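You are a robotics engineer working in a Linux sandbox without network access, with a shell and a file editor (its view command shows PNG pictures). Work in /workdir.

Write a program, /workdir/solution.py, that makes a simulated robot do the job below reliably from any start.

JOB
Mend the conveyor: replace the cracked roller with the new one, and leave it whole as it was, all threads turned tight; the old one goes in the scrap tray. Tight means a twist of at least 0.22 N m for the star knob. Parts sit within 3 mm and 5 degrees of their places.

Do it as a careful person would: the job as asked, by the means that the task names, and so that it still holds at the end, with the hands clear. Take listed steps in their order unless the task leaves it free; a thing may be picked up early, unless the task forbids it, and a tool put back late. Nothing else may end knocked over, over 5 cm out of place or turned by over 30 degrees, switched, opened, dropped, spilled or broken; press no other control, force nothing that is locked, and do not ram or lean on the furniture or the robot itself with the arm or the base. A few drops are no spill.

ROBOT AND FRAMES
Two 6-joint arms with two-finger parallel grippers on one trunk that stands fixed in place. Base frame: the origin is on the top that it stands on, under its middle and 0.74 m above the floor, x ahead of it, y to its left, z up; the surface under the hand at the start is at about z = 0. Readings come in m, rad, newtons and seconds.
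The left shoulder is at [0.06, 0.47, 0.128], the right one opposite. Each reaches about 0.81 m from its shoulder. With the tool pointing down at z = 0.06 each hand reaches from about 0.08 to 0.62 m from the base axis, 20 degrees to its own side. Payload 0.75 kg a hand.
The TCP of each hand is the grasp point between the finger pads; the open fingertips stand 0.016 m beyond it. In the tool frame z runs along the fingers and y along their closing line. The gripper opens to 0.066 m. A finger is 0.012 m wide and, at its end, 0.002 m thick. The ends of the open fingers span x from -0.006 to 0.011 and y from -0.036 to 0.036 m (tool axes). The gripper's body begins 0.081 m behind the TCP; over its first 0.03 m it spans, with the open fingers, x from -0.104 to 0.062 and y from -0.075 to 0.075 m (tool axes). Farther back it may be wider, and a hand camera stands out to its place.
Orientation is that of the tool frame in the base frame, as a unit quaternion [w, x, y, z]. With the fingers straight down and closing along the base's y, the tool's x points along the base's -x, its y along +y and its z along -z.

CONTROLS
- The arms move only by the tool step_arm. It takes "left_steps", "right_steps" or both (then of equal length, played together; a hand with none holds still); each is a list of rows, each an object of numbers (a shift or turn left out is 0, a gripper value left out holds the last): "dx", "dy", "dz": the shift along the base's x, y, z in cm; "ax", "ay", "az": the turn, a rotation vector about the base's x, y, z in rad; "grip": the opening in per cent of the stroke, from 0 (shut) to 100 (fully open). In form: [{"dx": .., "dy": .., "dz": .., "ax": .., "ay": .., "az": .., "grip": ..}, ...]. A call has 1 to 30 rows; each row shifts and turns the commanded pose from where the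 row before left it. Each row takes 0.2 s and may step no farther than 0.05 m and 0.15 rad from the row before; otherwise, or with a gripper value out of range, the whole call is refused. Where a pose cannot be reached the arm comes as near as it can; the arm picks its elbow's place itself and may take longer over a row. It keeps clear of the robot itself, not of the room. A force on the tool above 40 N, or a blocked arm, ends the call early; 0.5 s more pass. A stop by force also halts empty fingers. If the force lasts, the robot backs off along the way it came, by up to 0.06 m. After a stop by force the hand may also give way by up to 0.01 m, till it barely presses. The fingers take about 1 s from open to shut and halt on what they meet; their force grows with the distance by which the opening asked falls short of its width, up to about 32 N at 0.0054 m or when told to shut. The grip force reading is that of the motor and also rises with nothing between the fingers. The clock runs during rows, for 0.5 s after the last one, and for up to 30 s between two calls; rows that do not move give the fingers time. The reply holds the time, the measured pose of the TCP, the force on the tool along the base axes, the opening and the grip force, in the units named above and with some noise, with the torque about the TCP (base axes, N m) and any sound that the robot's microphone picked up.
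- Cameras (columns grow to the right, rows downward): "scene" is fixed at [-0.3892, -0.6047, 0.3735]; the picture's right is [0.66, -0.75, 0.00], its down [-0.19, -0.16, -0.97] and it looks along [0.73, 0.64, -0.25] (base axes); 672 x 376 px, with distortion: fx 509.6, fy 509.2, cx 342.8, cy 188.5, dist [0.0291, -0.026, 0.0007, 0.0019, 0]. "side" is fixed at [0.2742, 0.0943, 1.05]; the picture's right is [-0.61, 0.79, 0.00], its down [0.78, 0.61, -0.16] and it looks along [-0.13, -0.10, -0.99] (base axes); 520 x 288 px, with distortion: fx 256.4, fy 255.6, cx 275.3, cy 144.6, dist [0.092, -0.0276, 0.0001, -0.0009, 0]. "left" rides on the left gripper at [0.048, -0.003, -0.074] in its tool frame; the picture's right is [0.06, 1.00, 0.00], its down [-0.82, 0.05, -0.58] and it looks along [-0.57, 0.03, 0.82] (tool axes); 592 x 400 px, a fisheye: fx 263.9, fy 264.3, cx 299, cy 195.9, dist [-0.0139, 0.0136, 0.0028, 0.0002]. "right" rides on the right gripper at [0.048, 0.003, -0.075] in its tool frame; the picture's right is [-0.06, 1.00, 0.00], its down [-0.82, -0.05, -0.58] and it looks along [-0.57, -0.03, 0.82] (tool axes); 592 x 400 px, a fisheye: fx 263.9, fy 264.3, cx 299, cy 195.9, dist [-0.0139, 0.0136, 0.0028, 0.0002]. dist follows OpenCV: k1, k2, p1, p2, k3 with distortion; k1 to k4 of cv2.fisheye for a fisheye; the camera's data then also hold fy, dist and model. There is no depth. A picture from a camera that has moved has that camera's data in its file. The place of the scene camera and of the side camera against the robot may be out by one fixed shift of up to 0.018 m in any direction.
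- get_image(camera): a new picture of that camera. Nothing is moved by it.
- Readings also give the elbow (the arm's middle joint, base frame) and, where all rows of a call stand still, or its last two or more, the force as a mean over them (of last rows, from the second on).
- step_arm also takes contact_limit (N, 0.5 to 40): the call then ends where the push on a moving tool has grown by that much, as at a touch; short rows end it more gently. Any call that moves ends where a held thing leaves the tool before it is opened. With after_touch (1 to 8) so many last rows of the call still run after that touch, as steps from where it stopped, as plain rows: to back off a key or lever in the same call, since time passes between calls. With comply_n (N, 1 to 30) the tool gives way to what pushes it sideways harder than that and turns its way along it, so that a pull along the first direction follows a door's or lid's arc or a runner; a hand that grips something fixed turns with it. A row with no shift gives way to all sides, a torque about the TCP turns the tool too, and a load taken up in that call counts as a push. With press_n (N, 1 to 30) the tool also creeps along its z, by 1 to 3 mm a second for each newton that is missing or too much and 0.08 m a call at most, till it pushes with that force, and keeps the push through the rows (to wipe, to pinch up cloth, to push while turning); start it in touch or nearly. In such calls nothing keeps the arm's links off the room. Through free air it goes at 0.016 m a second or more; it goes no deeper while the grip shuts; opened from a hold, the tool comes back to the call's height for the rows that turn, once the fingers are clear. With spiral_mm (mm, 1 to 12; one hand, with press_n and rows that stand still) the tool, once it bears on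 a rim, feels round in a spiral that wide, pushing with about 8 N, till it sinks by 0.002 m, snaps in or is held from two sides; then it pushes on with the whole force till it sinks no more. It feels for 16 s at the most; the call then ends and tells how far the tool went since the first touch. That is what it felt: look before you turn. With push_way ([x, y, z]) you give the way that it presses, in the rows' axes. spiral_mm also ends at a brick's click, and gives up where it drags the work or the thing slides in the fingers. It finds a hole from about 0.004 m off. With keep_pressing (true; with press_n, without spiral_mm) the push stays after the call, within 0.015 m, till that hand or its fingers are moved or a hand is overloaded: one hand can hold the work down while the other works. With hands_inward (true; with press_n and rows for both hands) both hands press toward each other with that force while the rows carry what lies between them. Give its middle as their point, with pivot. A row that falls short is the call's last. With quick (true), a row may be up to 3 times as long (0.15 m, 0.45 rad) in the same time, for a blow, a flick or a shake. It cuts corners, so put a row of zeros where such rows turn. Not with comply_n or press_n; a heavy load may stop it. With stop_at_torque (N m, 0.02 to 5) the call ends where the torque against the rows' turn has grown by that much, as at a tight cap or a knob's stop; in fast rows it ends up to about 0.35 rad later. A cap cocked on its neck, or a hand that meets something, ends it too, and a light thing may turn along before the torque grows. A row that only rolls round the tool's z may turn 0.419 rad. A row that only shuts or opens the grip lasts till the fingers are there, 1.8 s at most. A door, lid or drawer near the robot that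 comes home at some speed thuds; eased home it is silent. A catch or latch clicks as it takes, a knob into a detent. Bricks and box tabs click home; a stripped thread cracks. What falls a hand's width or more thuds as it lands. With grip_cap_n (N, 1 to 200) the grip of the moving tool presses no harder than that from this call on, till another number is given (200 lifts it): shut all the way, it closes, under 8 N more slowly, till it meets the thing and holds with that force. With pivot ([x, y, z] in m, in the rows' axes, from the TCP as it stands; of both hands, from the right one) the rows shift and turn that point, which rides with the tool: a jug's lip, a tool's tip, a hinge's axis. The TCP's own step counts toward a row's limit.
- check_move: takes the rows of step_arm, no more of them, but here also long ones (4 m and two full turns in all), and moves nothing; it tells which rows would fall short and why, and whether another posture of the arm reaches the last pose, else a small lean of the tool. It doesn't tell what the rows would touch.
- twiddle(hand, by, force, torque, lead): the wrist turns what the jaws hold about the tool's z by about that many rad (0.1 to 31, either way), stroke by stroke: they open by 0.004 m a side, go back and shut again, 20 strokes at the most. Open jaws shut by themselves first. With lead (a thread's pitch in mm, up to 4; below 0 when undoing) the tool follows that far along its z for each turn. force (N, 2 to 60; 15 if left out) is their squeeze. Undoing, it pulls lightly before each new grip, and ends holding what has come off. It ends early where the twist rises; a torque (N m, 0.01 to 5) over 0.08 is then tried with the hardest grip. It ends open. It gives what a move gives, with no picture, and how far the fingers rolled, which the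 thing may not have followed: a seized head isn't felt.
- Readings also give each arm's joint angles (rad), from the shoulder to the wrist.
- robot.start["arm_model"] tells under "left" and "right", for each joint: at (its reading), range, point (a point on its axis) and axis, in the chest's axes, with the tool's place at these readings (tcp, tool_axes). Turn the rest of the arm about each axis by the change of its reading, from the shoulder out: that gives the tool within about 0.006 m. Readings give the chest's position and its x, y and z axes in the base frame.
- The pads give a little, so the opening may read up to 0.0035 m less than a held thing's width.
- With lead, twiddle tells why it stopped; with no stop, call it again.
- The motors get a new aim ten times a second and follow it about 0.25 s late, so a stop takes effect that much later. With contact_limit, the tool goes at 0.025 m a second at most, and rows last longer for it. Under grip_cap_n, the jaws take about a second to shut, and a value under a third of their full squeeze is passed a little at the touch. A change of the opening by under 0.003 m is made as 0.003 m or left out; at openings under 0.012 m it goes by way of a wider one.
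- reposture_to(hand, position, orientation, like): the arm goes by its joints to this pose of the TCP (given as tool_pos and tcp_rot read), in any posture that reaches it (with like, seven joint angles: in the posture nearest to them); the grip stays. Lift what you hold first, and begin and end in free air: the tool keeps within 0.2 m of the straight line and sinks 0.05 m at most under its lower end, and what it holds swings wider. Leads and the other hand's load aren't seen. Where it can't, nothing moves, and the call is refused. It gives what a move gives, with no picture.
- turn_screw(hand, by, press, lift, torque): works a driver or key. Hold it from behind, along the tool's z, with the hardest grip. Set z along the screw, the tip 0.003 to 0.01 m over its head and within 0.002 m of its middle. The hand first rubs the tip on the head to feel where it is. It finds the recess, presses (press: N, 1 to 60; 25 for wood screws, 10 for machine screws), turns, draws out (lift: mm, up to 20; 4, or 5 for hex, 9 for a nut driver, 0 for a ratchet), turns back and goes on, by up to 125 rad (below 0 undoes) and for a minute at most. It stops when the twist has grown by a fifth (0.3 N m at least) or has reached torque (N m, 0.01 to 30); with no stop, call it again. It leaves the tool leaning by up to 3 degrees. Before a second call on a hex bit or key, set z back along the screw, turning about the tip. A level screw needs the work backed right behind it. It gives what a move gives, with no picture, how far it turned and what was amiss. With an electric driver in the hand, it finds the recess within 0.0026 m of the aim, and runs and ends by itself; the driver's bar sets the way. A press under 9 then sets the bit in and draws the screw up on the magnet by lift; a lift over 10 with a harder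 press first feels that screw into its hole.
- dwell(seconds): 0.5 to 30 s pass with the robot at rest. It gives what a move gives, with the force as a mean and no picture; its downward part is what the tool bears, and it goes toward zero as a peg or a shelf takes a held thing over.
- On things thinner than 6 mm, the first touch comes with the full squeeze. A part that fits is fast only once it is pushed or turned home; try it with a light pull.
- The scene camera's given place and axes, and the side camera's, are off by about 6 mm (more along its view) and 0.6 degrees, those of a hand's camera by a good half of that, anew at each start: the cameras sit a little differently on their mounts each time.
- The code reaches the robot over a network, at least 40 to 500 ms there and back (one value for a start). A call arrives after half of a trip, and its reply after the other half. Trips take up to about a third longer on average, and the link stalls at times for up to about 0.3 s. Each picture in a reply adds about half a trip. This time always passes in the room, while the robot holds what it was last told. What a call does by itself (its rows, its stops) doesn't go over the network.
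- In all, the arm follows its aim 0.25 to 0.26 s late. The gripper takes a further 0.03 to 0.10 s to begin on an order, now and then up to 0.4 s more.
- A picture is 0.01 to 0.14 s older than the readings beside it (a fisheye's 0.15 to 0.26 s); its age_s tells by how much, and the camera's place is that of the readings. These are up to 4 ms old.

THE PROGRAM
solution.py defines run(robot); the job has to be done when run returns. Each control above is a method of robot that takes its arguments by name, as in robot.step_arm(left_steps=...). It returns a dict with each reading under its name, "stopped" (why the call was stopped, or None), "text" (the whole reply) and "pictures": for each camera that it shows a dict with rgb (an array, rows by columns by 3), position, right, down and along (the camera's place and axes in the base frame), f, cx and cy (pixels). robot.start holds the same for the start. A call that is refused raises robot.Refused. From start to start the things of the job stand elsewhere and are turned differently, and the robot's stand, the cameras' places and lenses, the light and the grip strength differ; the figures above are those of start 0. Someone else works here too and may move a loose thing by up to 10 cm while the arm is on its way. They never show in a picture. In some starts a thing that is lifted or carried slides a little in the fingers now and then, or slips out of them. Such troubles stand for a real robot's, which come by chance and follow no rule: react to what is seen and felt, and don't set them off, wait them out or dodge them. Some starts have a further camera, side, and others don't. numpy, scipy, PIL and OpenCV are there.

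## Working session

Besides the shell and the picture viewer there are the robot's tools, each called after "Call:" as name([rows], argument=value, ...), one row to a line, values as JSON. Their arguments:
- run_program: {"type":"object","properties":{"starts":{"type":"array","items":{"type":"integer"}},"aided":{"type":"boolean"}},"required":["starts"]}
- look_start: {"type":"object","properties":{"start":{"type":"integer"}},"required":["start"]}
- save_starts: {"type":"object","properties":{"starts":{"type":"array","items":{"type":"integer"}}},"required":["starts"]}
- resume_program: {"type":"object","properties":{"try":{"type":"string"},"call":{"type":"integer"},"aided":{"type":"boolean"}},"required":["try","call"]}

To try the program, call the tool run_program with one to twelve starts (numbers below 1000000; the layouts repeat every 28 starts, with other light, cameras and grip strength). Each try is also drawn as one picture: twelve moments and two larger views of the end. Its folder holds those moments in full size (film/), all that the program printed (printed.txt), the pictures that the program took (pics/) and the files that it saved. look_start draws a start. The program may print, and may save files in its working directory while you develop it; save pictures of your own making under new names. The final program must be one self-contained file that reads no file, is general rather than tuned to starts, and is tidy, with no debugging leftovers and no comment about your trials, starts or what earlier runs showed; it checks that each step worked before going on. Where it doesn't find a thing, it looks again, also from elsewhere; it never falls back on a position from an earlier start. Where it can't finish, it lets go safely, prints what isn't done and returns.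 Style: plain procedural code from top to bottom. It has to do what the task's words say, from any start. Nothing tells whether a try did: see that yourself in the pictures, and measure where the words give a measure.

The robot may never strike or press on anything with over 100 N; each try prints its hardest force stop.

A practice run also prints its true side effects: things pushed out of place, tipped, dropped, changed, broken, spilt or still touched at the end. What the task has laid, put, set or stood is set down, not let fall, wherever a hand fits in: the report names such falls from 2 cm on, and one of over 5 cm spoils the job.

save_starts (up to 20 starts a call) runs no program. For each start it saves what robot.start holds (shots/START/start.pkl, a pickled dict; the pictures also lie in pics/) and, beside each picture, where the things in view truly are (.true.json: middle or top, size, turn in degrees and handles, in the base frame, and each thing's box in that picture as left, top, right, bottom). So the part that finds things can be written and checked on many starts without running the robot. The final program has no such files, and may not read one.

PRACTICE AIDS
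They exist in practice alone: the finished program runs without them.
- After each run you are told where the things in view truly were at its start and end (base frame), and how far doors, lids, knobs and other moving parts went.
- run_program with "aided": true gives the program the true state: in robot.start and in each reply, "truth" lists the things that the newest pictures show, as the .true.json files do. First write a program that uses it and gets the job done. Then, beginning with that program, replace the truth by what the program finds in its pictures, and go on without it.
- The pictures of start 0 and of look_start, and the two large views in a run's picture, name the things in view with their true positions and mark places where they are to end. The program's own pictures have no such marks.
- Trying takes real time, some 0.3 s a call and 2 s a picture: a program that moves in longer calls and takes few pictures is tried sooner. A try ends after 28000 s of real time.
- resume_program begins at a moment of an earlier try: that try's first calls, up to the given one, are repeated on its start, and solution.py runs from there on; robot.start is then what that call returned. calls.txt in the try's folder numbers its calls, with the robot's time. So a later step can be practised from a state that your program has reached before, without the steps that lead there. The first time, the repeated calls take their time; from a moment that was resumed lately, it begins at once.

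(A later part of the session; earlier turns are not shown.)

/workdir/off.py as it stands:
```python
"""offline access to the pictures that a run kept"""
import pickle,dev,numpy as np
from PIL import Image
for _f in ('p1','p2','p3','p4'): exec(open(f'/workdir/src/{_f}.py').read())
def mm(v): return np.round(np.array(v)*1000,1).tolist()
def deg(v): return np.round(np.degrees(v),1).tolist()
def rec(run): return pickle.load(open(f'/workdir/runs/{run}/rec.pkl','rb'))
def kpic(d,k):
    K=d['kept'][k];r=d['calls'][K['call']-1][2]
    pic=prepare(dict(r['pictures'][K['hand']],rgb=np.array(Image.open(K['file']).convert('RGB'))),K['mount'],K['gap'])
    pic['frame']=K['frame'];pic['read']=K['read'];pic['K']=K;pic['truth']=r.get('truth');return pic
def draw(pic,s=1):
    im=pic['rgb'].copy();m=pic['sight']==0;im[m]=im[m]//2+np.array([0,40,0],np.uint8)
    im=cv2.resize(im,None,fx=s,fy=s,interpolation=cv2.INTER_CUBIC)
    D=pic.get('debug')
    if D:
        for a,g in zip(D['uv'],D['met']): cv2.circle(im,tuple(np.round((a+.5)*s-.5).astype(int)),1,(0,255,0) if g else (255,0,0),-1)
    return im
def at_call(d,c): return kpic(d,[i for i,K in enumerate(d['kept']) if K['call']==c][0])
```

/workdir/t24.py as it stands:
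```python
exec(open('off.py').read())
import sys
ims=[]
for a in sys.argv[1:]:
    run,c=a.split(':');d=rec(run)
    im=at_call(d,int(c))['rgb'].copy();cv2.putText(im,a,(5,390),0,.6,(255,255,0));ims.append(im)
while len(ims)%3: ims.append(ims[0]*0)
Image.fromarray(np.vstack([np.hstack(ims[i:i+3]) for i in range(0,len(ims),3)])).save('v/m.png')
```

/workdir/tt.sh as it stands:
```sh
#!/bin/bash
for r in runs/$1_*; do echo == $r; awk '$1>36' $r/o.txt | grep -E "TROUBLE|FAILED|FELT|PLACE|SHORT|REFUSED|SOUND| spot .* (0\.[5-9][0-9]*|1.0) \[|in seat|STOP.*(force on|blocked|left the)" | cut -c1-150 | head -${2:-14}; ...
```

Call:
run_program(starts=[168,169,170,171,172,173,174,175,176,177,178,179])

```text
start 168: the program ran to its end; ended at 766 s after 490 calls; force stops 0; side effects: none; picture: runs/036_start168/film.png
truly, at the start (base frame, m): yellow roller middle [0.23, 0.07, 0.046], turned -90.0 degrees; yellow roller middle [0.23, 0.01, 0.046], turned -90.0 degrees; new roller middle [0.205, -0.339, 0.016], turned -60.0 degrees; yellow roller middle [0.23, -0.11, 0.046], turned -90.0 degrees; side guide middle [0.3, -0.02, 0.063], turned -90.0 degrees; side guide middle [0.16, -0.02, 0.063], turned 90.0 degrees; star knob middle [0.302, -0.021, 0.075], turned -90.0 degrees; star knob middle [0.158, -0.021, 0.075], turned -90.0 degrees; cracked roller middle [0.23, -0.05, 0.046], turned -90.0 degrees; scrap top [0.36, 0.293, 0.004], turned -60.0 degrees; leaflet middle [0.523, -0.06, 0.133], turned -90.0 degrees; scrap tray middle [0.36, 0.293, 0.018], turned -60.0 degrees
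truly, at the end (base frame, m): yellow roller middle [0.23, 0.07, 0.046], turned -90.0 degrees; yellow roller middle [0.23, 0.01, 0.046], turned -90.0 degrees; new roller middle [0.23, -0.05, 0.045], turned -90.0 degrees; yellow roller middle [0.23, -0.11, 0.046], turned -90.0 degrees; side guide middle [0.3, -0.02, 0.063], turned -90.0 degrees; side guide middle [0.16, -0.02, 0.063], turned 90.0 degrees; star knob middle [0.302, -0.021, 0.075], turned -84.0 degrees; star knob middle [0.159, -0.02, 0.075], turned -12.0 degrees; cracked roller middle [0.363, 0.294, 0.02], turned 30.0 degrees; scrap top [0.36, 0.293, 0.004], turned -60.0 degrees; scrap tray middle [0.36, 0.293, 0.018], turned -60.0 degrees; leaflet middle [0.523, -0.06, 0.133], turned -90.0 degrees
The conveyor is mended.
real 1161 cpu 41 pics 44

start 169: the program ran to its end; ended at 760 s after 448 calls; force stops 0; side effects: none; picture: runs/036_start169/film.png
truly, at the start (base frame, m): yellow roller middle [0.28, -0.03, 0.046], turned -90.0 degrees; yellow roller middle [0.28, -0.09, 0.046], turned -90.0 degrees; new roller middle [0.416, -0.327, 0.016], turned -156.0 degrees; yellow roller middle [0.28, -0.21, 0.046], turned -90.0 degrees; side guide middle [0.35, -0.12, 0.063], turned -90.0 degrees; side guide middle [0.21, -0.12, 0.063], turned 90.0 degrees; star knob middle [0.352, -0.121, 0.075], turned -90.0 degrees; star knob middle [0.208, -0.121, 0.075], turned -90.0 degrees; cracked roller middle [0.28, -0.15, 0.046], turned -90.0 degrees; scrap top [0.237, 0.168, 0.004], turned -59.0 degrees; scrap tray middle [0.237, 0.168, 0.018], turned -59.0 degrees; leaflet middle [0.601, -0.091, 0.133], turned -90.0 degrees
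truly, at the end (base frame, m): yellow roller middle [0.28, -0.03, 0.046], turned -90.0 degrees; yellow roller middle [0.28, -0.09, 0.045], turned -90.0 degrees; new roller middle [0.28, -0.15, 0.046], turned -90.0 degrees; yellow roller middle [0.28, -0.21, 0.046], turned -90.0 degrees; side guide middle [0.35, -0.12, 0.063], turned -90.0 degrees; side guide middle [0.21, -0.12, 0.063], turned 90.0 degrees; star knob middle [0.353, -0.12, 0.075], turned -14.0 degrees; star knob middle [0.209, -0.12, 0.075], turned -12.0 degrees; cracked roller middle [0.235, 0.163, 0.02], turned -149.0 degrees; scrap top [0.237, 0.168, 0.004], turned -59.0 degrees; scrap tray middle [0.237, 0.168, 0.018], turned -59.0 degrees; leaflet middle [0.601, -0.091, 0.133], turned -90.0 degrees
The conveyor is mended.
real 1080 cpu 39 pics 44

start 170: the program ran to its end; ended at 818 s after 466 calls; force stops 0; side effects: none; picture: runs/036_start170/film.png
truly, at the start (base frame, m): yellow roller middle [0.23, -0.03, 0.046], turned -90.0 degrees; yellow roller middle [0.23, -0.09, 0.046], turned -90.0 degrees; new roller middle [0.373, -0.086, 0.016], turned -171.0 degrees; yellow roller middle [0.23, -0.21, 0.046], turned -90.0 degrees; side guide middle [0.3, -0.12, 0.063], turned -90.0 degrees; side guide middle [0.16, -0.12, 0.063], turned 90.0 degrees; star knob middle [0.302, -0.121, 0.075], turned -90.0 degrees; star knob middle [0.158, -0.121, 0.075], turned -90.0 degrees; cracked roller middle [0.23, -0.15, 0.046], turned -90.0 degrees; scrap top [0.228, 0.159, 0.004], turned -67.0 degrees; scrap tray middle [0.228, 0.159, 0.018], turned -67.0 degrees; leaflet middle [0.535, -0.214, 0.133], turned -96.0 degrees
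truly, at the end (base frame, m): yellow roller middle [0.23, -0.03, 0.046], turned -90.0 degrees; yellow roller middle [0.23, -0.09, 0.046], turned -90.0 degrees; new roller middle [0.23, -0.15, 0.045], turned -90.0 degrees; yellow roller middle [0.23, -0.21, 0.046], turned -90.0 degrees; side guide middle [0.3, -0.12, 0.063], turned -90.0 degrees; side guide middle [0.16, -0.12, 0.063], turned 90.0 degrees; star knob middle [0.303, -0.12, 0.075], turned -12.0 degrees; star knob middle [0.159, -0.12, 0.075], turned -11.0 degrees; cracked roller middle [0.23, 0.162, 0.02], turned -156.0 degrees; scrap top [0.228, 0.159, 0.004], turned -67.0 degrees; leaflet middle [0.535, -0.214, 0.133], turned -96.0 degrees; scrap tray middle [0.228, 0.159, 0.018], turned -67.0 degrees
The conveyor is mended.
real 1155 cpu 42 pics 44

start 171: the program ran to its end; ended at 932 s after 446 calls; force stops 8, the hardest at 54 N; side effects: none; picture: runs/036_start171/film.png
truly, at the start (base frame, m): yellow roller middle [0.18, 0.02, 0.046], turned -90.0 degrees; yellow roller middle [0.18, -0.04, 0.046], turned -90.0 degrees; new roller middle [0.041, -0.256, 0.016], turned -71.0 degrees; yellow roller middle [0.18, -0.16, 0.046], turned -90.0 degrees; side guide middle [0.25, -0.07, 0.063], turned -90.0 degrees; side guide middle [0.11, -0.07, 0.063], turned 90.0 degrees; star knob middle [0.252, -0.071, 0.075], turned -90.0 degrees; star knob middle [0.108, -0.071, 0.075], turned -90.0 degrees; cracked roller middle [0.18, -0.1, 0.046], turned -90.0 degrees; scrap top [0.24, 0.195, 0.004], turned -70.0 degrees; leaflet middle [0.444, -0.15, 0.133], turned -104.0 degrees; scrap tray middle [0.24, 0.195, 0.018], turned -70.0 degrees
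truly, at the end (base frame, m): yellow roller middle [0.18, 0.02, 0.046], turned -90.0 degrees; yellow roller middle [0.18, -0.04, 0.046], turned -90.0 degrees; new roller middle [0.041, -0.256, 0.016], turned -71.0 degrees; yellow roller middle [0.18, -0.16, 0.046], turned -90.0 degrees; side guide middle [0.313, -0.535, 0.013], turned 1.0 degrees; side guide middle [-0.052, -0.194, 0.013], turned 91.0 degrees; star knob middle [0.265, -0.253, 0.021], turned 60.0 degrees; star knob middle [0.035, -0.187, 0.021], turned -38.0 degrees; cracked roller middle [0.239, 0.194, 0.02], turned -160.0 degrees; scrap top [0.24, 0.195, 0.004], turned -70.0 degrees; scrap tray middle [0.24, 0.195, 0.018], turned -70.0 degrees; leaflet middle [0.553, -0.168, 0.133], turned -90.0 degrees
Given up: the right hand was stopped on its way. Not done: put in new roller, put in far guide, put in near guide, put on far knob, put on near knob
real 1341 cpu 162 pics 70

start 172: the program ran to its end; ended at 962 s after 573 calls; force stops 10, the hardest at 65 N; side effects: none; picture: runs/036_start172/film.png
truly, at the start (base frame, m): yellow roller middle [0.18, 0.07, 0.046], turned -90.0 degrees; yellow roller middle [0.18, 0.01, 0.046], turned -90.0 degrees; new roller middle [0.055, -0.194, 0.016], turned 137.0 degrees; yellow roller middle [0.18, -0.11, 0.046], turned -90.0 degrees; side guide middle [0.25, -0.02, 0.063], turned -90.0 degrees; side guide middle [0.11, -0.02, 0.063], turned 90.0 degrees; star knob middle [0.252, -0.021, 0.075], turned -90.0 degrees; star knob middle [0.108, -0.021, 0.075], turned -90.0 degrees; cracked roller middle [0.18, -0.05, 0.046], turned -90.0 degrees; scrap top [0.246, 0.254, 0.004], turned -97.0 degrees; leaflet middle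 [0.467, -0.084, 0.133], turned -93.0 degrees; scrap tray middle [0.246, 0.254, 0.018], turned -97.0 degrees
truly, at the end (base frame, m): yellow roller middle [0.18, 0.07, 0.046], turned -90.0 degrees; yellow roller middle [0.18, 0.01, 0.046], turned -90.0 degrees; new roller middle [0.179, -0.05, 0.045], turned 90.0 degrees; yellow roller middle [0.18, -0.11, 0.046], turned -90.0 degrees; side guide middle [0.25, -0.02, 0.063], turned -90.0 degrees; side guide middle [0.11, -0.02, 0.063], turned 90.0 degrees; star knob middle [0.253, -0.02, 0.075], turned -14.0 degrees; star knob middle [0.184, -0.294, 0.015], turned -2.0 degrees; cracked roller middle [0.245, 0.25, 0.02], turned 172.0 degrees; scrap top [0.246, 0.254, 0.004], turned -97.0 degrees; scrap tray middle [0.246, 0.254, 0.018], turned -97.0 degrees; leaflet middle [0.467, -0.084, 0.133], turned -93.0 degrees
Given up: the right hand has met something. Not done: put on near knob
real 1317 cpu 103 pics 58

start 173: the program ran to its end; ended at 855 s after 457 calls; force stops 0; side effects: none; picture: runs/036_start173/film.png
truly, at the start (base frame, m): yellow roller middle [0.18, -0.03, 0.046], turned -90.0 degrees; yellow roller middle [0.18, -0.09, 0.046], turned -90.0 degrees; new roller middle [0.201, -0.29, 0.016], turned -90.0 degrees; yellow roller middle [0.18, -0.21, 0.046], turned -90.0 degrees; side guide middle [0.25, -0.12, 0.063], turned -90.0 degrees; side guide middle [0.11, -0.12, 0.063], turned 90.0 degrees; star knob middle [0.252, -0.121, 0.075], turned -90.0 degrees; star knob middle [0.108, -0.121, 0.075], turned -90.0 degrees; cracked roller middle [0.18, -0.15, 0.046], turned -90.0 degrees; scrap top [0.242, 0.165, 0.004], turned -100.0 degrees; leaflet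 middle [0.43, -0.23, 0.133], turned -91.0 degrees; scrap tray middle [0.242, 0.165, 0.018], turned -100.0 degrees
truly, at the end (base frame, m): yellow roller middle [0.18, -0.03, 0.046], turned -90.0 degrees; yellow roller middle [0.18, -0.09, 0.046], turned -90.0 degrees; new roller middle [0.18, -0.15, 0.045], turned -90.0 degrees; yellow roller middle [0.18, -0.21, 0.046], turned -90.0 degrees; side guide middle [0.25, -0.12, 0.063], turned -90.0 degrees; side guide middle [0.11, -0.12, 0.063], turned 90.0 degrees; star knob middle [0.253, -0.12, 0.075], turned -14.0 degrees; star knob middle [0.109, -0.12, 0.075], turned -10.0 degrees; cracked roller middle [0.239, 0.164, 0.02], turned 170.0 degrees; scrap top [0.242, 0.165, 0.004], turned -100.0 degrees; leaflet middle [0.43, -0.23, 0.133], turned -91.0 degrees; scrap tray middle [0.242, 0.165, 0.018], turned -100.0 degrees
The conveyor is mended.
real 1259 cpu 49 pics 44

start 174: the program ran to its end; ended at 872 s after 529 calls; force stops 0; side effects: none; picture: runs/036_start174/film.png
truly, at the start (base frame, m): yellow roller middle [0.18, 0.12, 0.046], turned -90.0 degrees; yellow roller middle [0.18, 0.06, 0.046], turned -90.0 degrees; new roller middle [0.242, -0.268, 0.016], turned 58.0 degrees; yellow roller middle [0.18, -0.06, 0.046], turned -90.0 degrees; side guide middle [0.25, 0.03, 0.063], turned -90.0 degrees; side guide middle [0.11, 0.03, 0.063], turned 90.0 degrees; star knob middle [0.252, 0.029, 0.075], turned -90.0 degrees; star knob middle [0.108, 0.029, 0.075], turned -90.0 degrees; cracked roller middle [0.18, 0.0, 0.046], turned -90.0 degrees; scrap top [0.236, 0.351, 0.004], turned -121.0 degrees; leaflet middle [0.43, -0.06, 0.133], turned -93.0 degrees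; scrap tray middle [0.236, 0.351, 0.018], turned -121.0 degrees
truly, at the end (base frame, m): yellow roller middle [0.18, 0.12, 0.046], turned -90.0 degrees; yellow roller middle [0.18, 0.06, 0.046], turned -90.0 degrees; new roller middle [0.18, 0.0, 0.046], turned 90.0 degrees; yellow roller middle [0.18, -0.06, 0.046], turned -90.0 degrees; side guide middle [0.25, 0.03, 0.063], turned -90.0 degrees; side guide middle [0.11, 0.03, 0.063], turned 90.0 degrees; star knob middle [0.253, 0.03, 0.075], turned -17.0 degrees; star knob middle [0.109, 0.031, 0.075], turned 24.0 degrees; cracked roller middle [0.236, 0.352, 0.02], turned -30.0 degrees; scrap top [0.236, 0.351, 0.004], turned -121.0 degrees; scrap tray middle [0.236, 0.351, 0.018], turned -121.0 degrees; leaflet middle [0.43, -0.06, 0.133], turned -93.0 degrees
The conveyor is mended.
real 1232 cpu 53 pics 47

start 175: the program ran to its end; ended at 808 s after 469 calls; force stops 0; side effects: none; picture: runs/036_start175/film.png
truly, at the start (base frame, m): yellow roller middle [0.18, 0.17, 0.046], turned -90.0 degrees; yellow roller middle [0.18, 0.11, 0.046], turned -90.0 degrees; new roller middle [0.253, -0.111, 0.016], turned 78.0 degrees; yellow roller middle [0.18, -0.01, 0.046], turned -90.0 degrees; side guide middle [0.25, 0.08, 0.063], turned -90.0 degrees; side guide middle [0.11, 0.08, 0.063], turned 90.0 degrees; star knob middle [0.252, 0.079, 0.075], turned -90.0 degrees; star knob middle [0.108, 0.079, 0.075], turned -90.0 degrees; cracked roller middle [0.18, 0.05, 0.046], turned -90.0 degrees; scrap top [0.267, 0.385, 0.004], turned -113.0 degrees; leaflet middle [0.46, -0.017, 0.133], turned -93.0 degrees; scrap tray middle [0.267, 0.385, 0.018], turned -113.0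 degrees
truly, at the end (base frame, m): yellow roller middle [0.18, 0.17, 0.046], turned -90.0 degrees; yellow roller middle [0.18, 0.11, 0.046], turned -90.0 degrees; new roller middle [0.18, 0.05, 0.045], turned 90.0 degrees; yellow roller middle [0.18, -0.01, 0.046], turned -90.0 degrees; side guide middle [0.25, 0.081, 0.063], turned -90.0 degrees; side guide middle [0.11, 0.08, 0.063], turned 90.0 degrees; star knob middle [0.251, 0.081, 0.075], turned 130.0 degrees; star knob middle [0.108, 0.081, 0.075], turned 98.0 degrees; cracked roller middle [0.272, 0.385, 0.02], turned -23.0 degrees; scrap top [0.267, 0.385, 0.004], turned -113.0 degrees; scrap tray middle [0.267, 0.385, 0.018], turned -113.0 degrees; leaflet middle [0.46, -0.017, 0.133], turned -93.0 degrees
The conveyor is mended.
real 1148 cpu 43 pics 44

start 176: the program ran to its end; ended at 810 s after 456 calls; force stops 0; side effects: none; picture: runs/036_start176/film.png
truly, at the start (base frame, m): yellow roller middle [0.28, 0.17, 0.046], turned -90.0 degrees; yellow roller middle [0.28, 0.11, 0.046], turned -90.0 degrees; new roller middle [0.36, -0.102, 0.016], turned -106.0 degrees; yellow roller middle [0.28, -0.01, 0.046], turned -90.0 degrees; side guide middle [0.35, 0.08, 0.063], turned -90.0 degrees; side guide middle [0.21, 0.08, 0.063], turned 90.0 degrees; star knob middle [0.352, 0.079, 0.075], turned -90.0 degrees; star knob middle [0.208, 0.079, 0.075], turned -90.0 degrees; cracked roller middle [0.28, 0.05, 0.046], turned -90.0 degrees; scrap top [0.25, 0.401, 0.004], turned -97.0 degrees; leaflet middle [0.548, 0.124, 0.133], turned -91.0 degrees; scrap tray middle [0.25, 0.401, 0.018], turned -97.0 degrees
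truly, at the end (base frame, m): yellow roller middle [0.28, 0.17, 0.046], turned -90.0 degrees; yellow roller middle [0.28, 0.11, 0.046], turned -90.0 degrees; new roller middle [0.28, 0.05, 0.045], turned -90.0 degrees; yellow roller middle [0.28, -0.01, 0.046], turned -90.0 degrees; side guide middle [0.35, 0.081, 0.063], turned -90.0 degrees; side guide middle [0.21, 0.08, 0.063], turned 90.0 degrees; star knob middle [0.353, 0.081, 0.075], turned 61.0 degrees; star knob middle [0.209, 0.08, 0.075], turned -17.0 degrees; cracked roller middle [0.256, 0.399, 0.02], turned -7.0 degrees; scrap top [0.251, 0.401, 0.004], turned -97.0 degrees; scrap tray middle [0.251, 0.401, 0.018], turned -97.0 degrees; leaflet middle [0.548, 0.124, 0.133], turned -91.0 degrees
The conveyor is mended.
real 1154 cpu 45 pics 44

start 177: the program ran to its end; ended at 961 s after 512 calls; force stops 0; side effects: none; picture: runs/036_start177/film.png
truly, at the start (base frame, m): yellow roller middle [0.33, 0.02, 0.046], turned -90.0 degrees; yellow roller middle [0.33, -0.04, 0.046], turned -90.0 degrees; new roller middle [0.351, -0.376, 0.016], turned -135.0 degrees; yellow roller middle [0.33, -0.16, 0.046], turned -90.0 degrees; side guide middle [0.4, -0.07, 0.063], turned -90.0 degrees; side guide middle [0.26, -0.07, 0.063], turned 90.0 degrees; star knob middle [0.402, -0.071, 0.075], turned -90.0 degrees; star knob middle [0.258, -0.071, 0.075], turned -90.0 degrees; cracked roller middle [0.33, -0.1, 0.046], turned -90.0 degrees; scrap top [0.28, 0.232, 0.004], turned -86.0 degrees; scrap tray middle [0.28, 0.232, 0.018], turned -86.0 degrees; leaflet middle [0.607, -0.16, 0.133], turned -84.0 degrees
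truly, at the end (base frame, m): yellow roller middle [0.33, 0.02, 0.046], turned -90.0 degrees; yellow roller middle [0.33, -0.04, 0.046], turned -90.0 degrees; new roller middle [0.331, -0.1, 0.045], turned -90.0 degrees; yellow roller middle [0.33, -0.16, 0.046], turned -90.0 degrees; side guide middle [0.4, -0.07, 0.063], turned -90.0 degrees; side guide middle [0.26, -0.07, 0.063], turned 90.0 degrees; star knob middle [0.402, -0.071, 0.075], turned -84.0 degrees; star knob middle [0.259, -0.07, 0.075], turned -11.0 degrees; cracked roller middle [0.281, 0.236, 0.02], turned -176.0 degrees; scrap top [0.28, 0.232, 0.004], turned -86.0 degrees; scrap tray middle [0.28, 0.232, 0.018], turned -86.0 degrees; leaflet middle [0.607, -0.16, 0.133], turned -84.0 degrees
The conveyor is mended.
real 1304 cpu 62 pics 49

start 178: the program ran to its end; ended at 750 s after 461 calls; force stops 0; side effects: none; picture: runs/036_start178/film.png
truly, at the start (base frame, m): yellow roller middle [0.28, 0.02, 0.046], turned -90.0 degrees; yellow roller middle [0.28, -0.04, 0.046], turned -90.0 degrees; new roller middle [0.43, -0.137, 0.016], turned -179.0 degrees; yellow roller middle [0.28, -0.16, 0.046], turned -90.0 degrees; side guide middle [0.35, -0.07, 0.063], turned -90.0 degrees; side guide middle [0.21, -0.07, 0.063], turned 90.0 degrees; star knob middle [0.352, -0.071, 0.075], turned -90.0 degrees; star knob middle [0.208, -0.071, 0.075], turned -90.0 degrees; cracked roller middle [0.28, -0.1, 0.046], turned -90.0 degrees; scrap top [0.343, 0.256, 0.004], turned -99.0 degrees; scrap tray middle [0.343, 0.256, 0.018], turned -99.0 degrees; leaflet middle [0.59, -0.106, 0.133], turned -87.0 degrees
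truly, at the end (base frame, m): yellow roller middle [0.28, 0.02, 0.046], turned -90.0 degrees; yellow roller middle [0.28, -0.04, 0.046], turned -90.0 degrees; new roller middle [0.28, -0.1, 0.046], turned -90.0 degrees; yellow roller middle [0.28, -0.16, 0.046], turned -90.0 degrees; side guide middle [0.35, -0.069, 0.063], turned -90.0 degrees; side guide middle [0.21, -0.07, 0.063], turned 90.0 degrees; star knob middle [0.353, -0.07, 0.075], turned -10.0 degrees; star knob middle [0.209, -0.07, 0.075], turned -13.0 degrees; cracked roller middle [0.345, 0.258, 0.02], turned 171.0 degrees; scrap top [0.343, 0.256, 0.004], turned -99.0 degrees; scrap tray middle [0.343, 0.256, 0.018], turned -99.0 degrees; leaflet middle [0.59, -0.106, 0.133], turned -87.0 degrees
The conveyor is mended.
real 1101 cpu 41 pics 44

start 179: the program ran to its end; ended at 909 s after 512 calls; force stops 0; side effects: none; picture: runs/036_start179/film.png
truly, at the start (base frame, m): yellow roller middle [0.18, 0.07, 0.046], turned -90.0 degrees; yellow roller middle [0.18, 0.01, 0.046], turned -90.0 degrees; new roller middle [0.302, -0.07, 0.016], turned 179.0 degrees; yellow roller middle [0.18, -0.11, 0.046], turned -90.0 degrees; side guide middle [0.25, -0.02, 0.063], turned -90.0 degrees; side guide middle [0.11, -0.02, 0.063], turned 90.0 degrees; star knob middle [0.252, -0.021, 0.075], turned -90.0 degrees; star knob middle [0.108, -0.021, 0.075], turned -90.0 degrees; cracked roller middle [0.18, -0.05, 0.046], turned -90.0 degrees; scrap top [0.268, 0.211, 0.004], turned -117.0 degrees; leaflet middle [0.446, -0.151, 0.133], turned -93.0 degrees; scrap tray middle [0.268, 0.211, 0.018], turned -117.0 degrees
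truly, at the end (base frame, m): yellow roller middle [0.18, 0.07, 0.046], turned -90.0 degrees; yellow roller middle [0.18, 0.01, 0.046], turned -90.0 degrees; new roller middle [0.18, -0.05, 0.045], turned 90.0 degrees; yellow roller middle [0.18, -0.11, 0.046], turned -90.0 degrees; side guide middle [0.25, -0.02, 0.063], turned -90.0 degrees; side guide middle [0.11, -0.02, 0.063], turned 90.0 degrees; star knob middle [0.252, -0.021, 0.075], turned -85.0 degrees; star knob middle [0.109, -0.02, 0.075], turned -12.0 degrees; cracked roller middle [0.272, 0.205, 0.02], turned -28.0 degrees; scrap top [0.268, 0.211, 0.004], turned -117.0 degrees; leaflet middle [0.446, -0.151, 0.133], turned -93.0 degrees; scrap tray middle [0.268, 0.211, 0.018], turned -117.0 degrees
The conveyor is mended.
real 1335 cpu 51 pics 49
```

```bash
cd /workdir; ./tt.sh 036 8 | grep -vE "spot .*(fallen|leaning)"; echo; awk '$1>=230' runs/036_start171/o.txt | grep -vE "settle|  lower" | cut -c1-190 | head -40
```

```text
== runs/036_start168
== runs/036_start169
== runs/036_start170
== runs/036_start171
56 99.1 spot new roller roller 0.51 0.59 [356.8, -305.3, 11.6] 76.6
56 99.1 spot scrap tray tray 0.93 0.97 [236.0, 189.7, -4.6] 111.2
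250 500.3 STOP stopped in row 4 (right hand): the force on the tool passed its limit at 40 N (the readings are from after the [-0.3 -0.9 -3.1] 0.07
251 501.4 TROUBLE the right hand was stopped on its way
282 558.2 spot new roller roller 0.36 0.5 [400.1, -283.6, 17.4] 83.0
282 558.2 spot new roller roller 0.3 0.66 [446.0, -129.3, 25.9] 64.2
310 635.4 spot new roller roller 0.28 0.55 [456.3, -279.1, 9.0] 78.7
349 701.3 spot new roller roller 0.28 0.56 [464.6, -272.8, 14.4] 80.0
== runs/036_start172
63 139.3 STOP stopped in row 3 (right hand): the held thing left the tool; the commanded pose is now the measured one [ 0.6 -0.2  2.8] -0.0
64 140.1 TROUBLE the near knob has left the fingers
423 711.9 TROUBLE the near knob had to be righted first
439 732.6 STOP stopped in row 4 (right hand): the held thing left the tool; the commanded pose is now the measured one [ 0.3 -0.7 -2.8] 0.01
440 733.4 TROUBLE the near knob has left the fingers
465 787.3 STOP stopped in row 4 (right hand): the force on the tool changed by as much as was asked; the commanded pose now l [-2.7 -3.5  3.4] 0.06
== runs/036_start173
== runs/036_start174
130 257.4 STOP stopped in row 4 (left hand): the held thing left the tool; the commanded pose is now the measured one [-0.4 -0.4  1.3] -0.0
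131 258.3 TROUBLE the far knob has left the fingers
340 535.0 home FELT near guide 0.3 [-0.0, -0.3, 0.2]
370 578.2 TROUBLE the far knob had to be righted first
== runs/036_start175
== runs/036_start176
== runs/036_start177
171 342.6 STOP stopped in row 9 (right hand): the held thing left the tool; the commanded pose is now the measured one [0.3 0.3 0.4] -0.01
172 343.7 TROUBLE the far guide has left the fingers
178 353.4 spot far guide guide 0.93 0.66 [219.7, -119.5, -0.4] -89.4
289 550.7 TROUBLE the far guide had to be righted first
296 561.9 spot far guide guide 0.86 1.0 [102.4, -161.3, -0.1] -89.2
== runs/036_start178
== runs/036_start179
169 336.9 PLACE TAKEN
434 762.9 TROUBLE the near knob had to be righted first

230 466.3 locate left 134 0.69 [-0.1, 0.0, -2.8] [2.6, -2.6, -0.1] at [28.9, 119.0, 187.9] roll -0.9
230 466.3 look scrap tray 0.72 [-4.0, 3.2, -6.5] [-0.5, 1.3, -0.6] True
230 466.3 choose 1 of 18 cost 0.012 room 7.2 stretch 336.4 lean [0.0, -0.0]
231 468.5 travel left cost 0.0 [[201.4, 44.6, 188.2], [231.6, 194.0, 90.0]]
234 472.8 held cracked roller 78 0.99 [-1.3, 0.0, 0.3] [-0.0, 0.4, -0.2]  is [-2.4, 0.0, 8.5]
235 472.8 look scrap tray 0.98 [3.7, -3.6, 3.4] [-0.1, -1.2, 1.5] False
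235 472.8 choose 1 of 18 cost 0.009 room 7.4 stretch 339.8 lean [0.1, -0.4]
240 482.7 laid cracked roller 1.9
243 486.2 in tray 28.8
243 486.2 ===== put_in new roller
244 488.0 travel left cost 0.0 [[235.0, 192.7, 90.0], [340.0, 380.0, 270.0]]
247 493.9 choose 12 of 54 cost 0.223 room 17.3 stretch 350.4 lean [6.8, -1.6]
248 495.1 travel right cost 0.9 [[342.0, -377.6, 269.0], [345.7, -302.7, 180.0]]
250 500.3 STOP stopped in row 4 (right hand): the force on the tool passed its limit at 40 N (the readings are from after the [-0.3 -0.9 -3.1] 0.07
251 501.4 TROUBLE the right hand was stopped on its way
251 501.4 ===== put_in new roller
253 504.7 choose 12 of 54 cost 0.217 room 17.3 stretch 350.4 lean [6.8, -1.6]
254 506.0 travel right cost 0.9 [[338.7, -299.2, 180.0], [345.7, -302.7, 180.0]]
258 510.3 look new roller 0 [0.0, 0.0, 0.0] [0.0, 0.0, 0.0] False
258 510.3 spot new roller roller 0.33 0.34 [382.0, -251.6, 11.7] 79.5
258 510.3 spot new roller roller 0.29 0.26 [394.7, -221.6, 22.9] 78.8
258 510.3 spot new roller roller 0.24 0.1 [352.4, -309.3, 11.1] 12.6
258 510.3 spot new roller roller 0.2 0.08 [396.1, -300.6, 15.6] 12.7
258 510.3 choose 1 of 9 cost 0.055 room 114.3 stretch 393.1 lean [0.0, 0.0]
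259 513.1 travel right cost 0.9 [[344.1, -301.9, 165.0], [306.8, -305.3, 170.0]]
262 518.0 spot new roller roller 0.27 0.27 [401.2, -288.5, 14.9] 79.6
262 518.0 spot new roller roller 0.24 0.17 [359.4, -311.6, 8.5] 173.9
262 518.0 spot new roller roller 0.2 0.05 [404.3, -240.1, 21.3] 38.8
262 518.0 spot new roller roller 0.15 0.01 [410.8, -327.3, 18.7] 160.3
262 518.0 choose 4 of 9 cost 0.042 room 135.9 stretch 428.1 lean [0.0, 0.0]
263 520.7 travel right cost 1.1 [[305.8, -306.6, 195.0], [356.8, -305.3, 195.0]]
267 528.3 spot new roller roller 0.34 0.13 [485.0, -254.4, 10.6] 171.7
267 528.3 spot new roller roller 0.31 0.31 [371.5, -256.4, 11.8] 80.8
267 528.3 spot new roller roller 0.26 0.01 [523.6, -259.5, 12.3] -1.9
267 528.3 spot new roller roller 0.25 0.29 [589.8, -110.9, 12.0] 41.1
267 528.3 choose 4 of 9 cost 0.073 room 127.0 stretch 428.1 lean [0.0, 0.0]
268 531.2 travel right cost 1.4 [[356.5, -306.4, 225.0], [356.8, -305.3, 225.0]]
273 543.4 spot new roller roller 0.37 0.45 [496.1, -392.7, 7.5] 116.1
273 543.4 spot new roller roller 0.33 0.26 [369.5, -270.2, 11.3] 80.7
273 543.4 spot new roller roller 0.29 0.27 [535.7, -395.8, 17.1] 50.4
```

View /workdir/runs/036_start171/film.png

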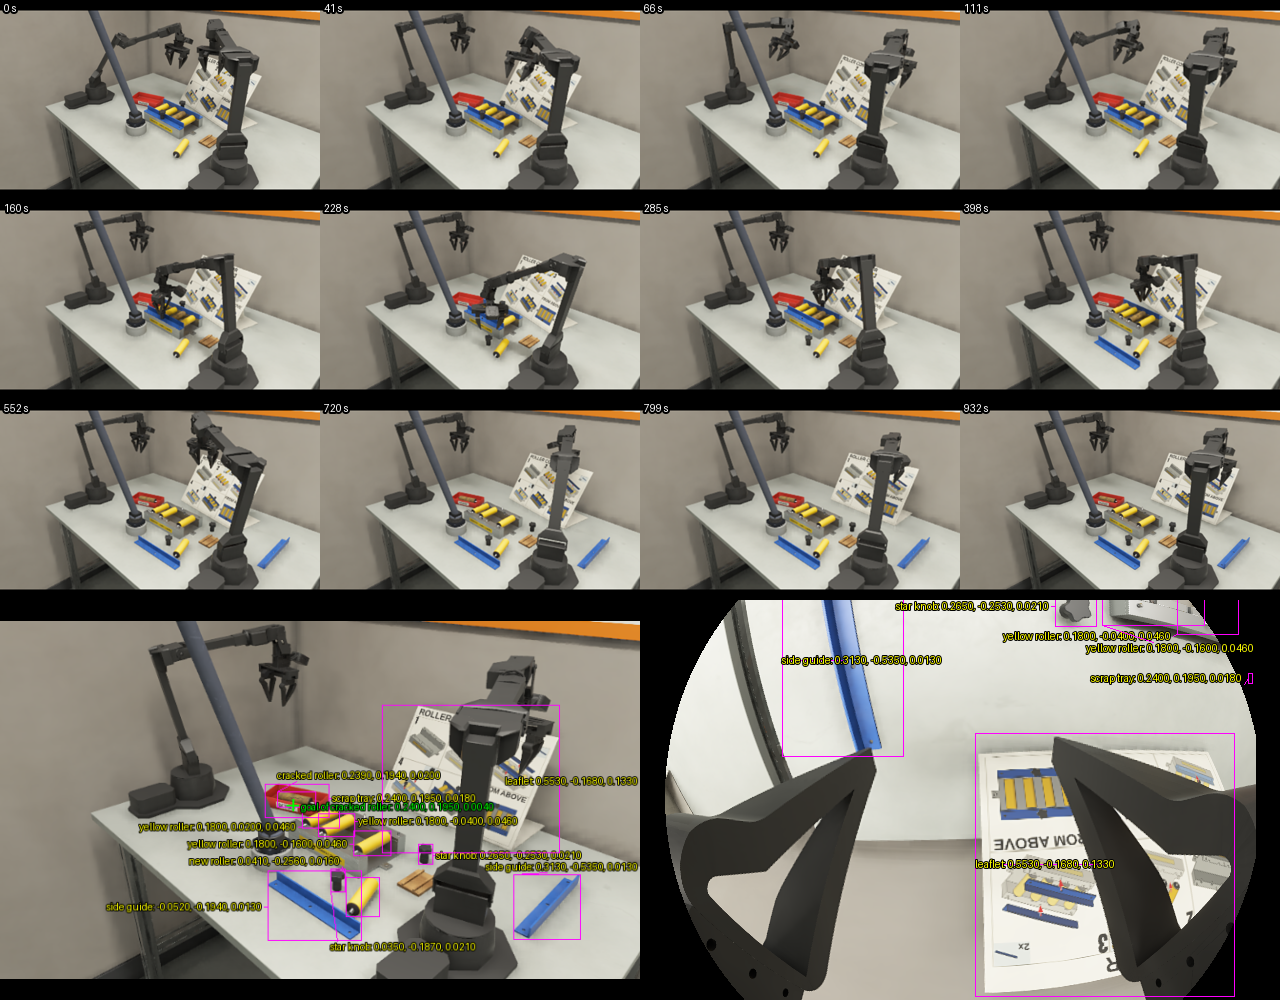

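```bash
cd /workdir && awk '$1<=57' runs/036_start171/o.txt | grep -E "spot|error|place" | cut -c1-130 | head -50; grep -hE "^[0-9]{2} \S+ spot (new roller|scrap tray|cradle)" runs/036_*/o.txt runs/032_*/o.txt runs/028_*/o.txt | awk '$1<30 {k=$4; q=$(NF-4); if (q>.55) print k,$(NF-5),q}' | sort -k1,1 -k3,3n | awk '{c[$1]++; if (c[$1]<=5) print}'; python3 t24.py 036_start171:15 036_start171:17 036_start171:19 036_start171:5 036_start171:7 036_start171:9
```

```text
19 29.7 error left [-0.0, 1.5, -1.7] [3.2, -1.9, 0.6] [173.0, -74.5, 0.0] 0.4
19 29.7 error right [0.0, -1.5, -1.3] [-0.8, -2.5, 5.5] [173.0, -74.5, 0.0] 0.4
19 29.7 spot cradle cradle 0.53 0.78 [178.7, -312.1, 9.1] 0.3
19 29.7 spot new roller roller 0.9 0.48 [33.4, -261.5, 10.3] 18.5
19 29.7 spot new roller roller 0.63 0.41 [431.6, -133.9, 21.8] 59.9
19 29.7 spot new roller roller 0.61 0.38 [418.6, -131.9, 13.2] 57.9
19 29.7 spot new roller roller 0.59 0.38 [414.0, -125.5, 11.1] 57.7
19 29.7 spot new roller roller 0.5 0.11 [417.5, -183.8, 16.8] 51.1
19 29.7 spot new roller roller 0.47 0.38 [358.4, -271.4, 14.5] 76.7
19 29.7 spot new roller roller 0.45 0.36 [73.8, -246.0, 12.0] 18.6
19 29.7 spot new roller roller 0.44 0.5 [378.6, -280.5, 13.1] 77.6
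26 48.8 spot new roller roller 0.62 0.43 [429.1, -133.3, 23.5] 60.2
26 48.8 spot new roller roller 0.62 0.38 [418.9, -131.8, 11.3] 58.1
26 48.8 spot new roller roller 0.58 0.37 [413.5, -126.0, 10.1] 58.1
26 48.8 spot new roller roller 0.48 0.43 [359.2, -271.2, 12.9] 77.5
26 48.8 spot new roller roller 0.45 0.47 [376.2, -281.6, 14.3] 77.7
26 48.8 spot new roller roller 0.42 0.35 [379.2, -284.1, 14.2] 70.3
26 48.8 spot new roller roller 0.34 0.29 [592.9, -155.3, 18.2] 147.5
26 48.8 spot new roller roller 0.34 0.08 [392.9, -157.3, 15.7] 47.5
36 65.2 spot new roller roller 0.88 0.47 [35.2, -261.3, 10.8] 18.7
36 65.2 spot new roller roller 0.52 0.05 [404.6, -200.6, 19.5] 51.0
36 65.2 spot new roller roller 0.45 0.27 [0.5, -277.2, 7.5] 19.5
36 65.2 spot new roller roller 0.43 0.32 [76.9, -249.1, 10.0] 18.5
36 65.2 spot new roller roller 0.37 0.44 [346.9, -344.7, 17.1] 123.0
36 65.2 spot new roller roller 0.37 0.49 [363.0, -288.7, 18.0] 124.1
36 65.2 spot new roller roller 0.26 0.29 [387.7, -227.6, 16.9] 53.3
47 83.2 spot new roller roller 0.62 0.27 [420.1, -162.6, 14.8] 59.9
47 83.2 spot new roller roller 0.6 0.27 [414.8, -155.3, 13.7] 58.9
47 83.2 spot new roller roller 0.57 0.32 [591.5, -264.4, 9.6] 129.8
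47 83.2 spot new roller roller 0.56 0.24 [405.9, -148.6, 13.4] 58.5
47 83.2 spot new roller roller 0.52 0.3 [361.8, -284.5, 18.7] 81.6
47 83.2 spot new roller roller 0.44 0.33 [590.8, -213.6, 14.5] 131.1
47 83.2 spot new roller roller 0.35 0.01 [36.7, -277.4, 15.8] 7.4
47 83.2 spot new roller roller 0.34 0.22 [394.3, -190.2, 13.1] 59.7
56 99.1 spot new roller roller 0.71 0.41 [28.5, -254.3, 8.6] 18.0
56 99.1 spot new roller roller 0.55 0.13 [398.0, -180.9, 14.8] 50.0
56 99.1 spot new roller roller 0.51 0.59 [356.8, -305.3, 11.6] 76.6
56 99.1 spot scrap tray tray 0.93 0.97 [236.0, 189.7, -4.6] 111.2
56 99.1 place near guide [-44.0, -200.0] -89.6 room 28.0 merit 23.8
56 99.1 place far guide [308.0, -548.0] -179.6 room 28.8 merit 15.2
56 99.1 place near knob [28.0, -192.0] 0.4 room 29.6 merit 25.0
56 99.1 place far knob [256.0, -256.0] 0.4 room 21.6 merit 17.8
cradle 0.71 0.64
cradle 0.98 0.71
cradle 0.85 0.72
cradle 0.8 0.74
cradle 0.91 0.75
new 0.86 0.83
new 0.99 0.85
new 0.8 0.86
new 0.96 0.86
new 0.63 0.87
scrap 0.93 0.67
scrap 0.82 0.69
scrap 0.98 0.69
scrap 0.89 0.7
scrap 0.83 0.71
```

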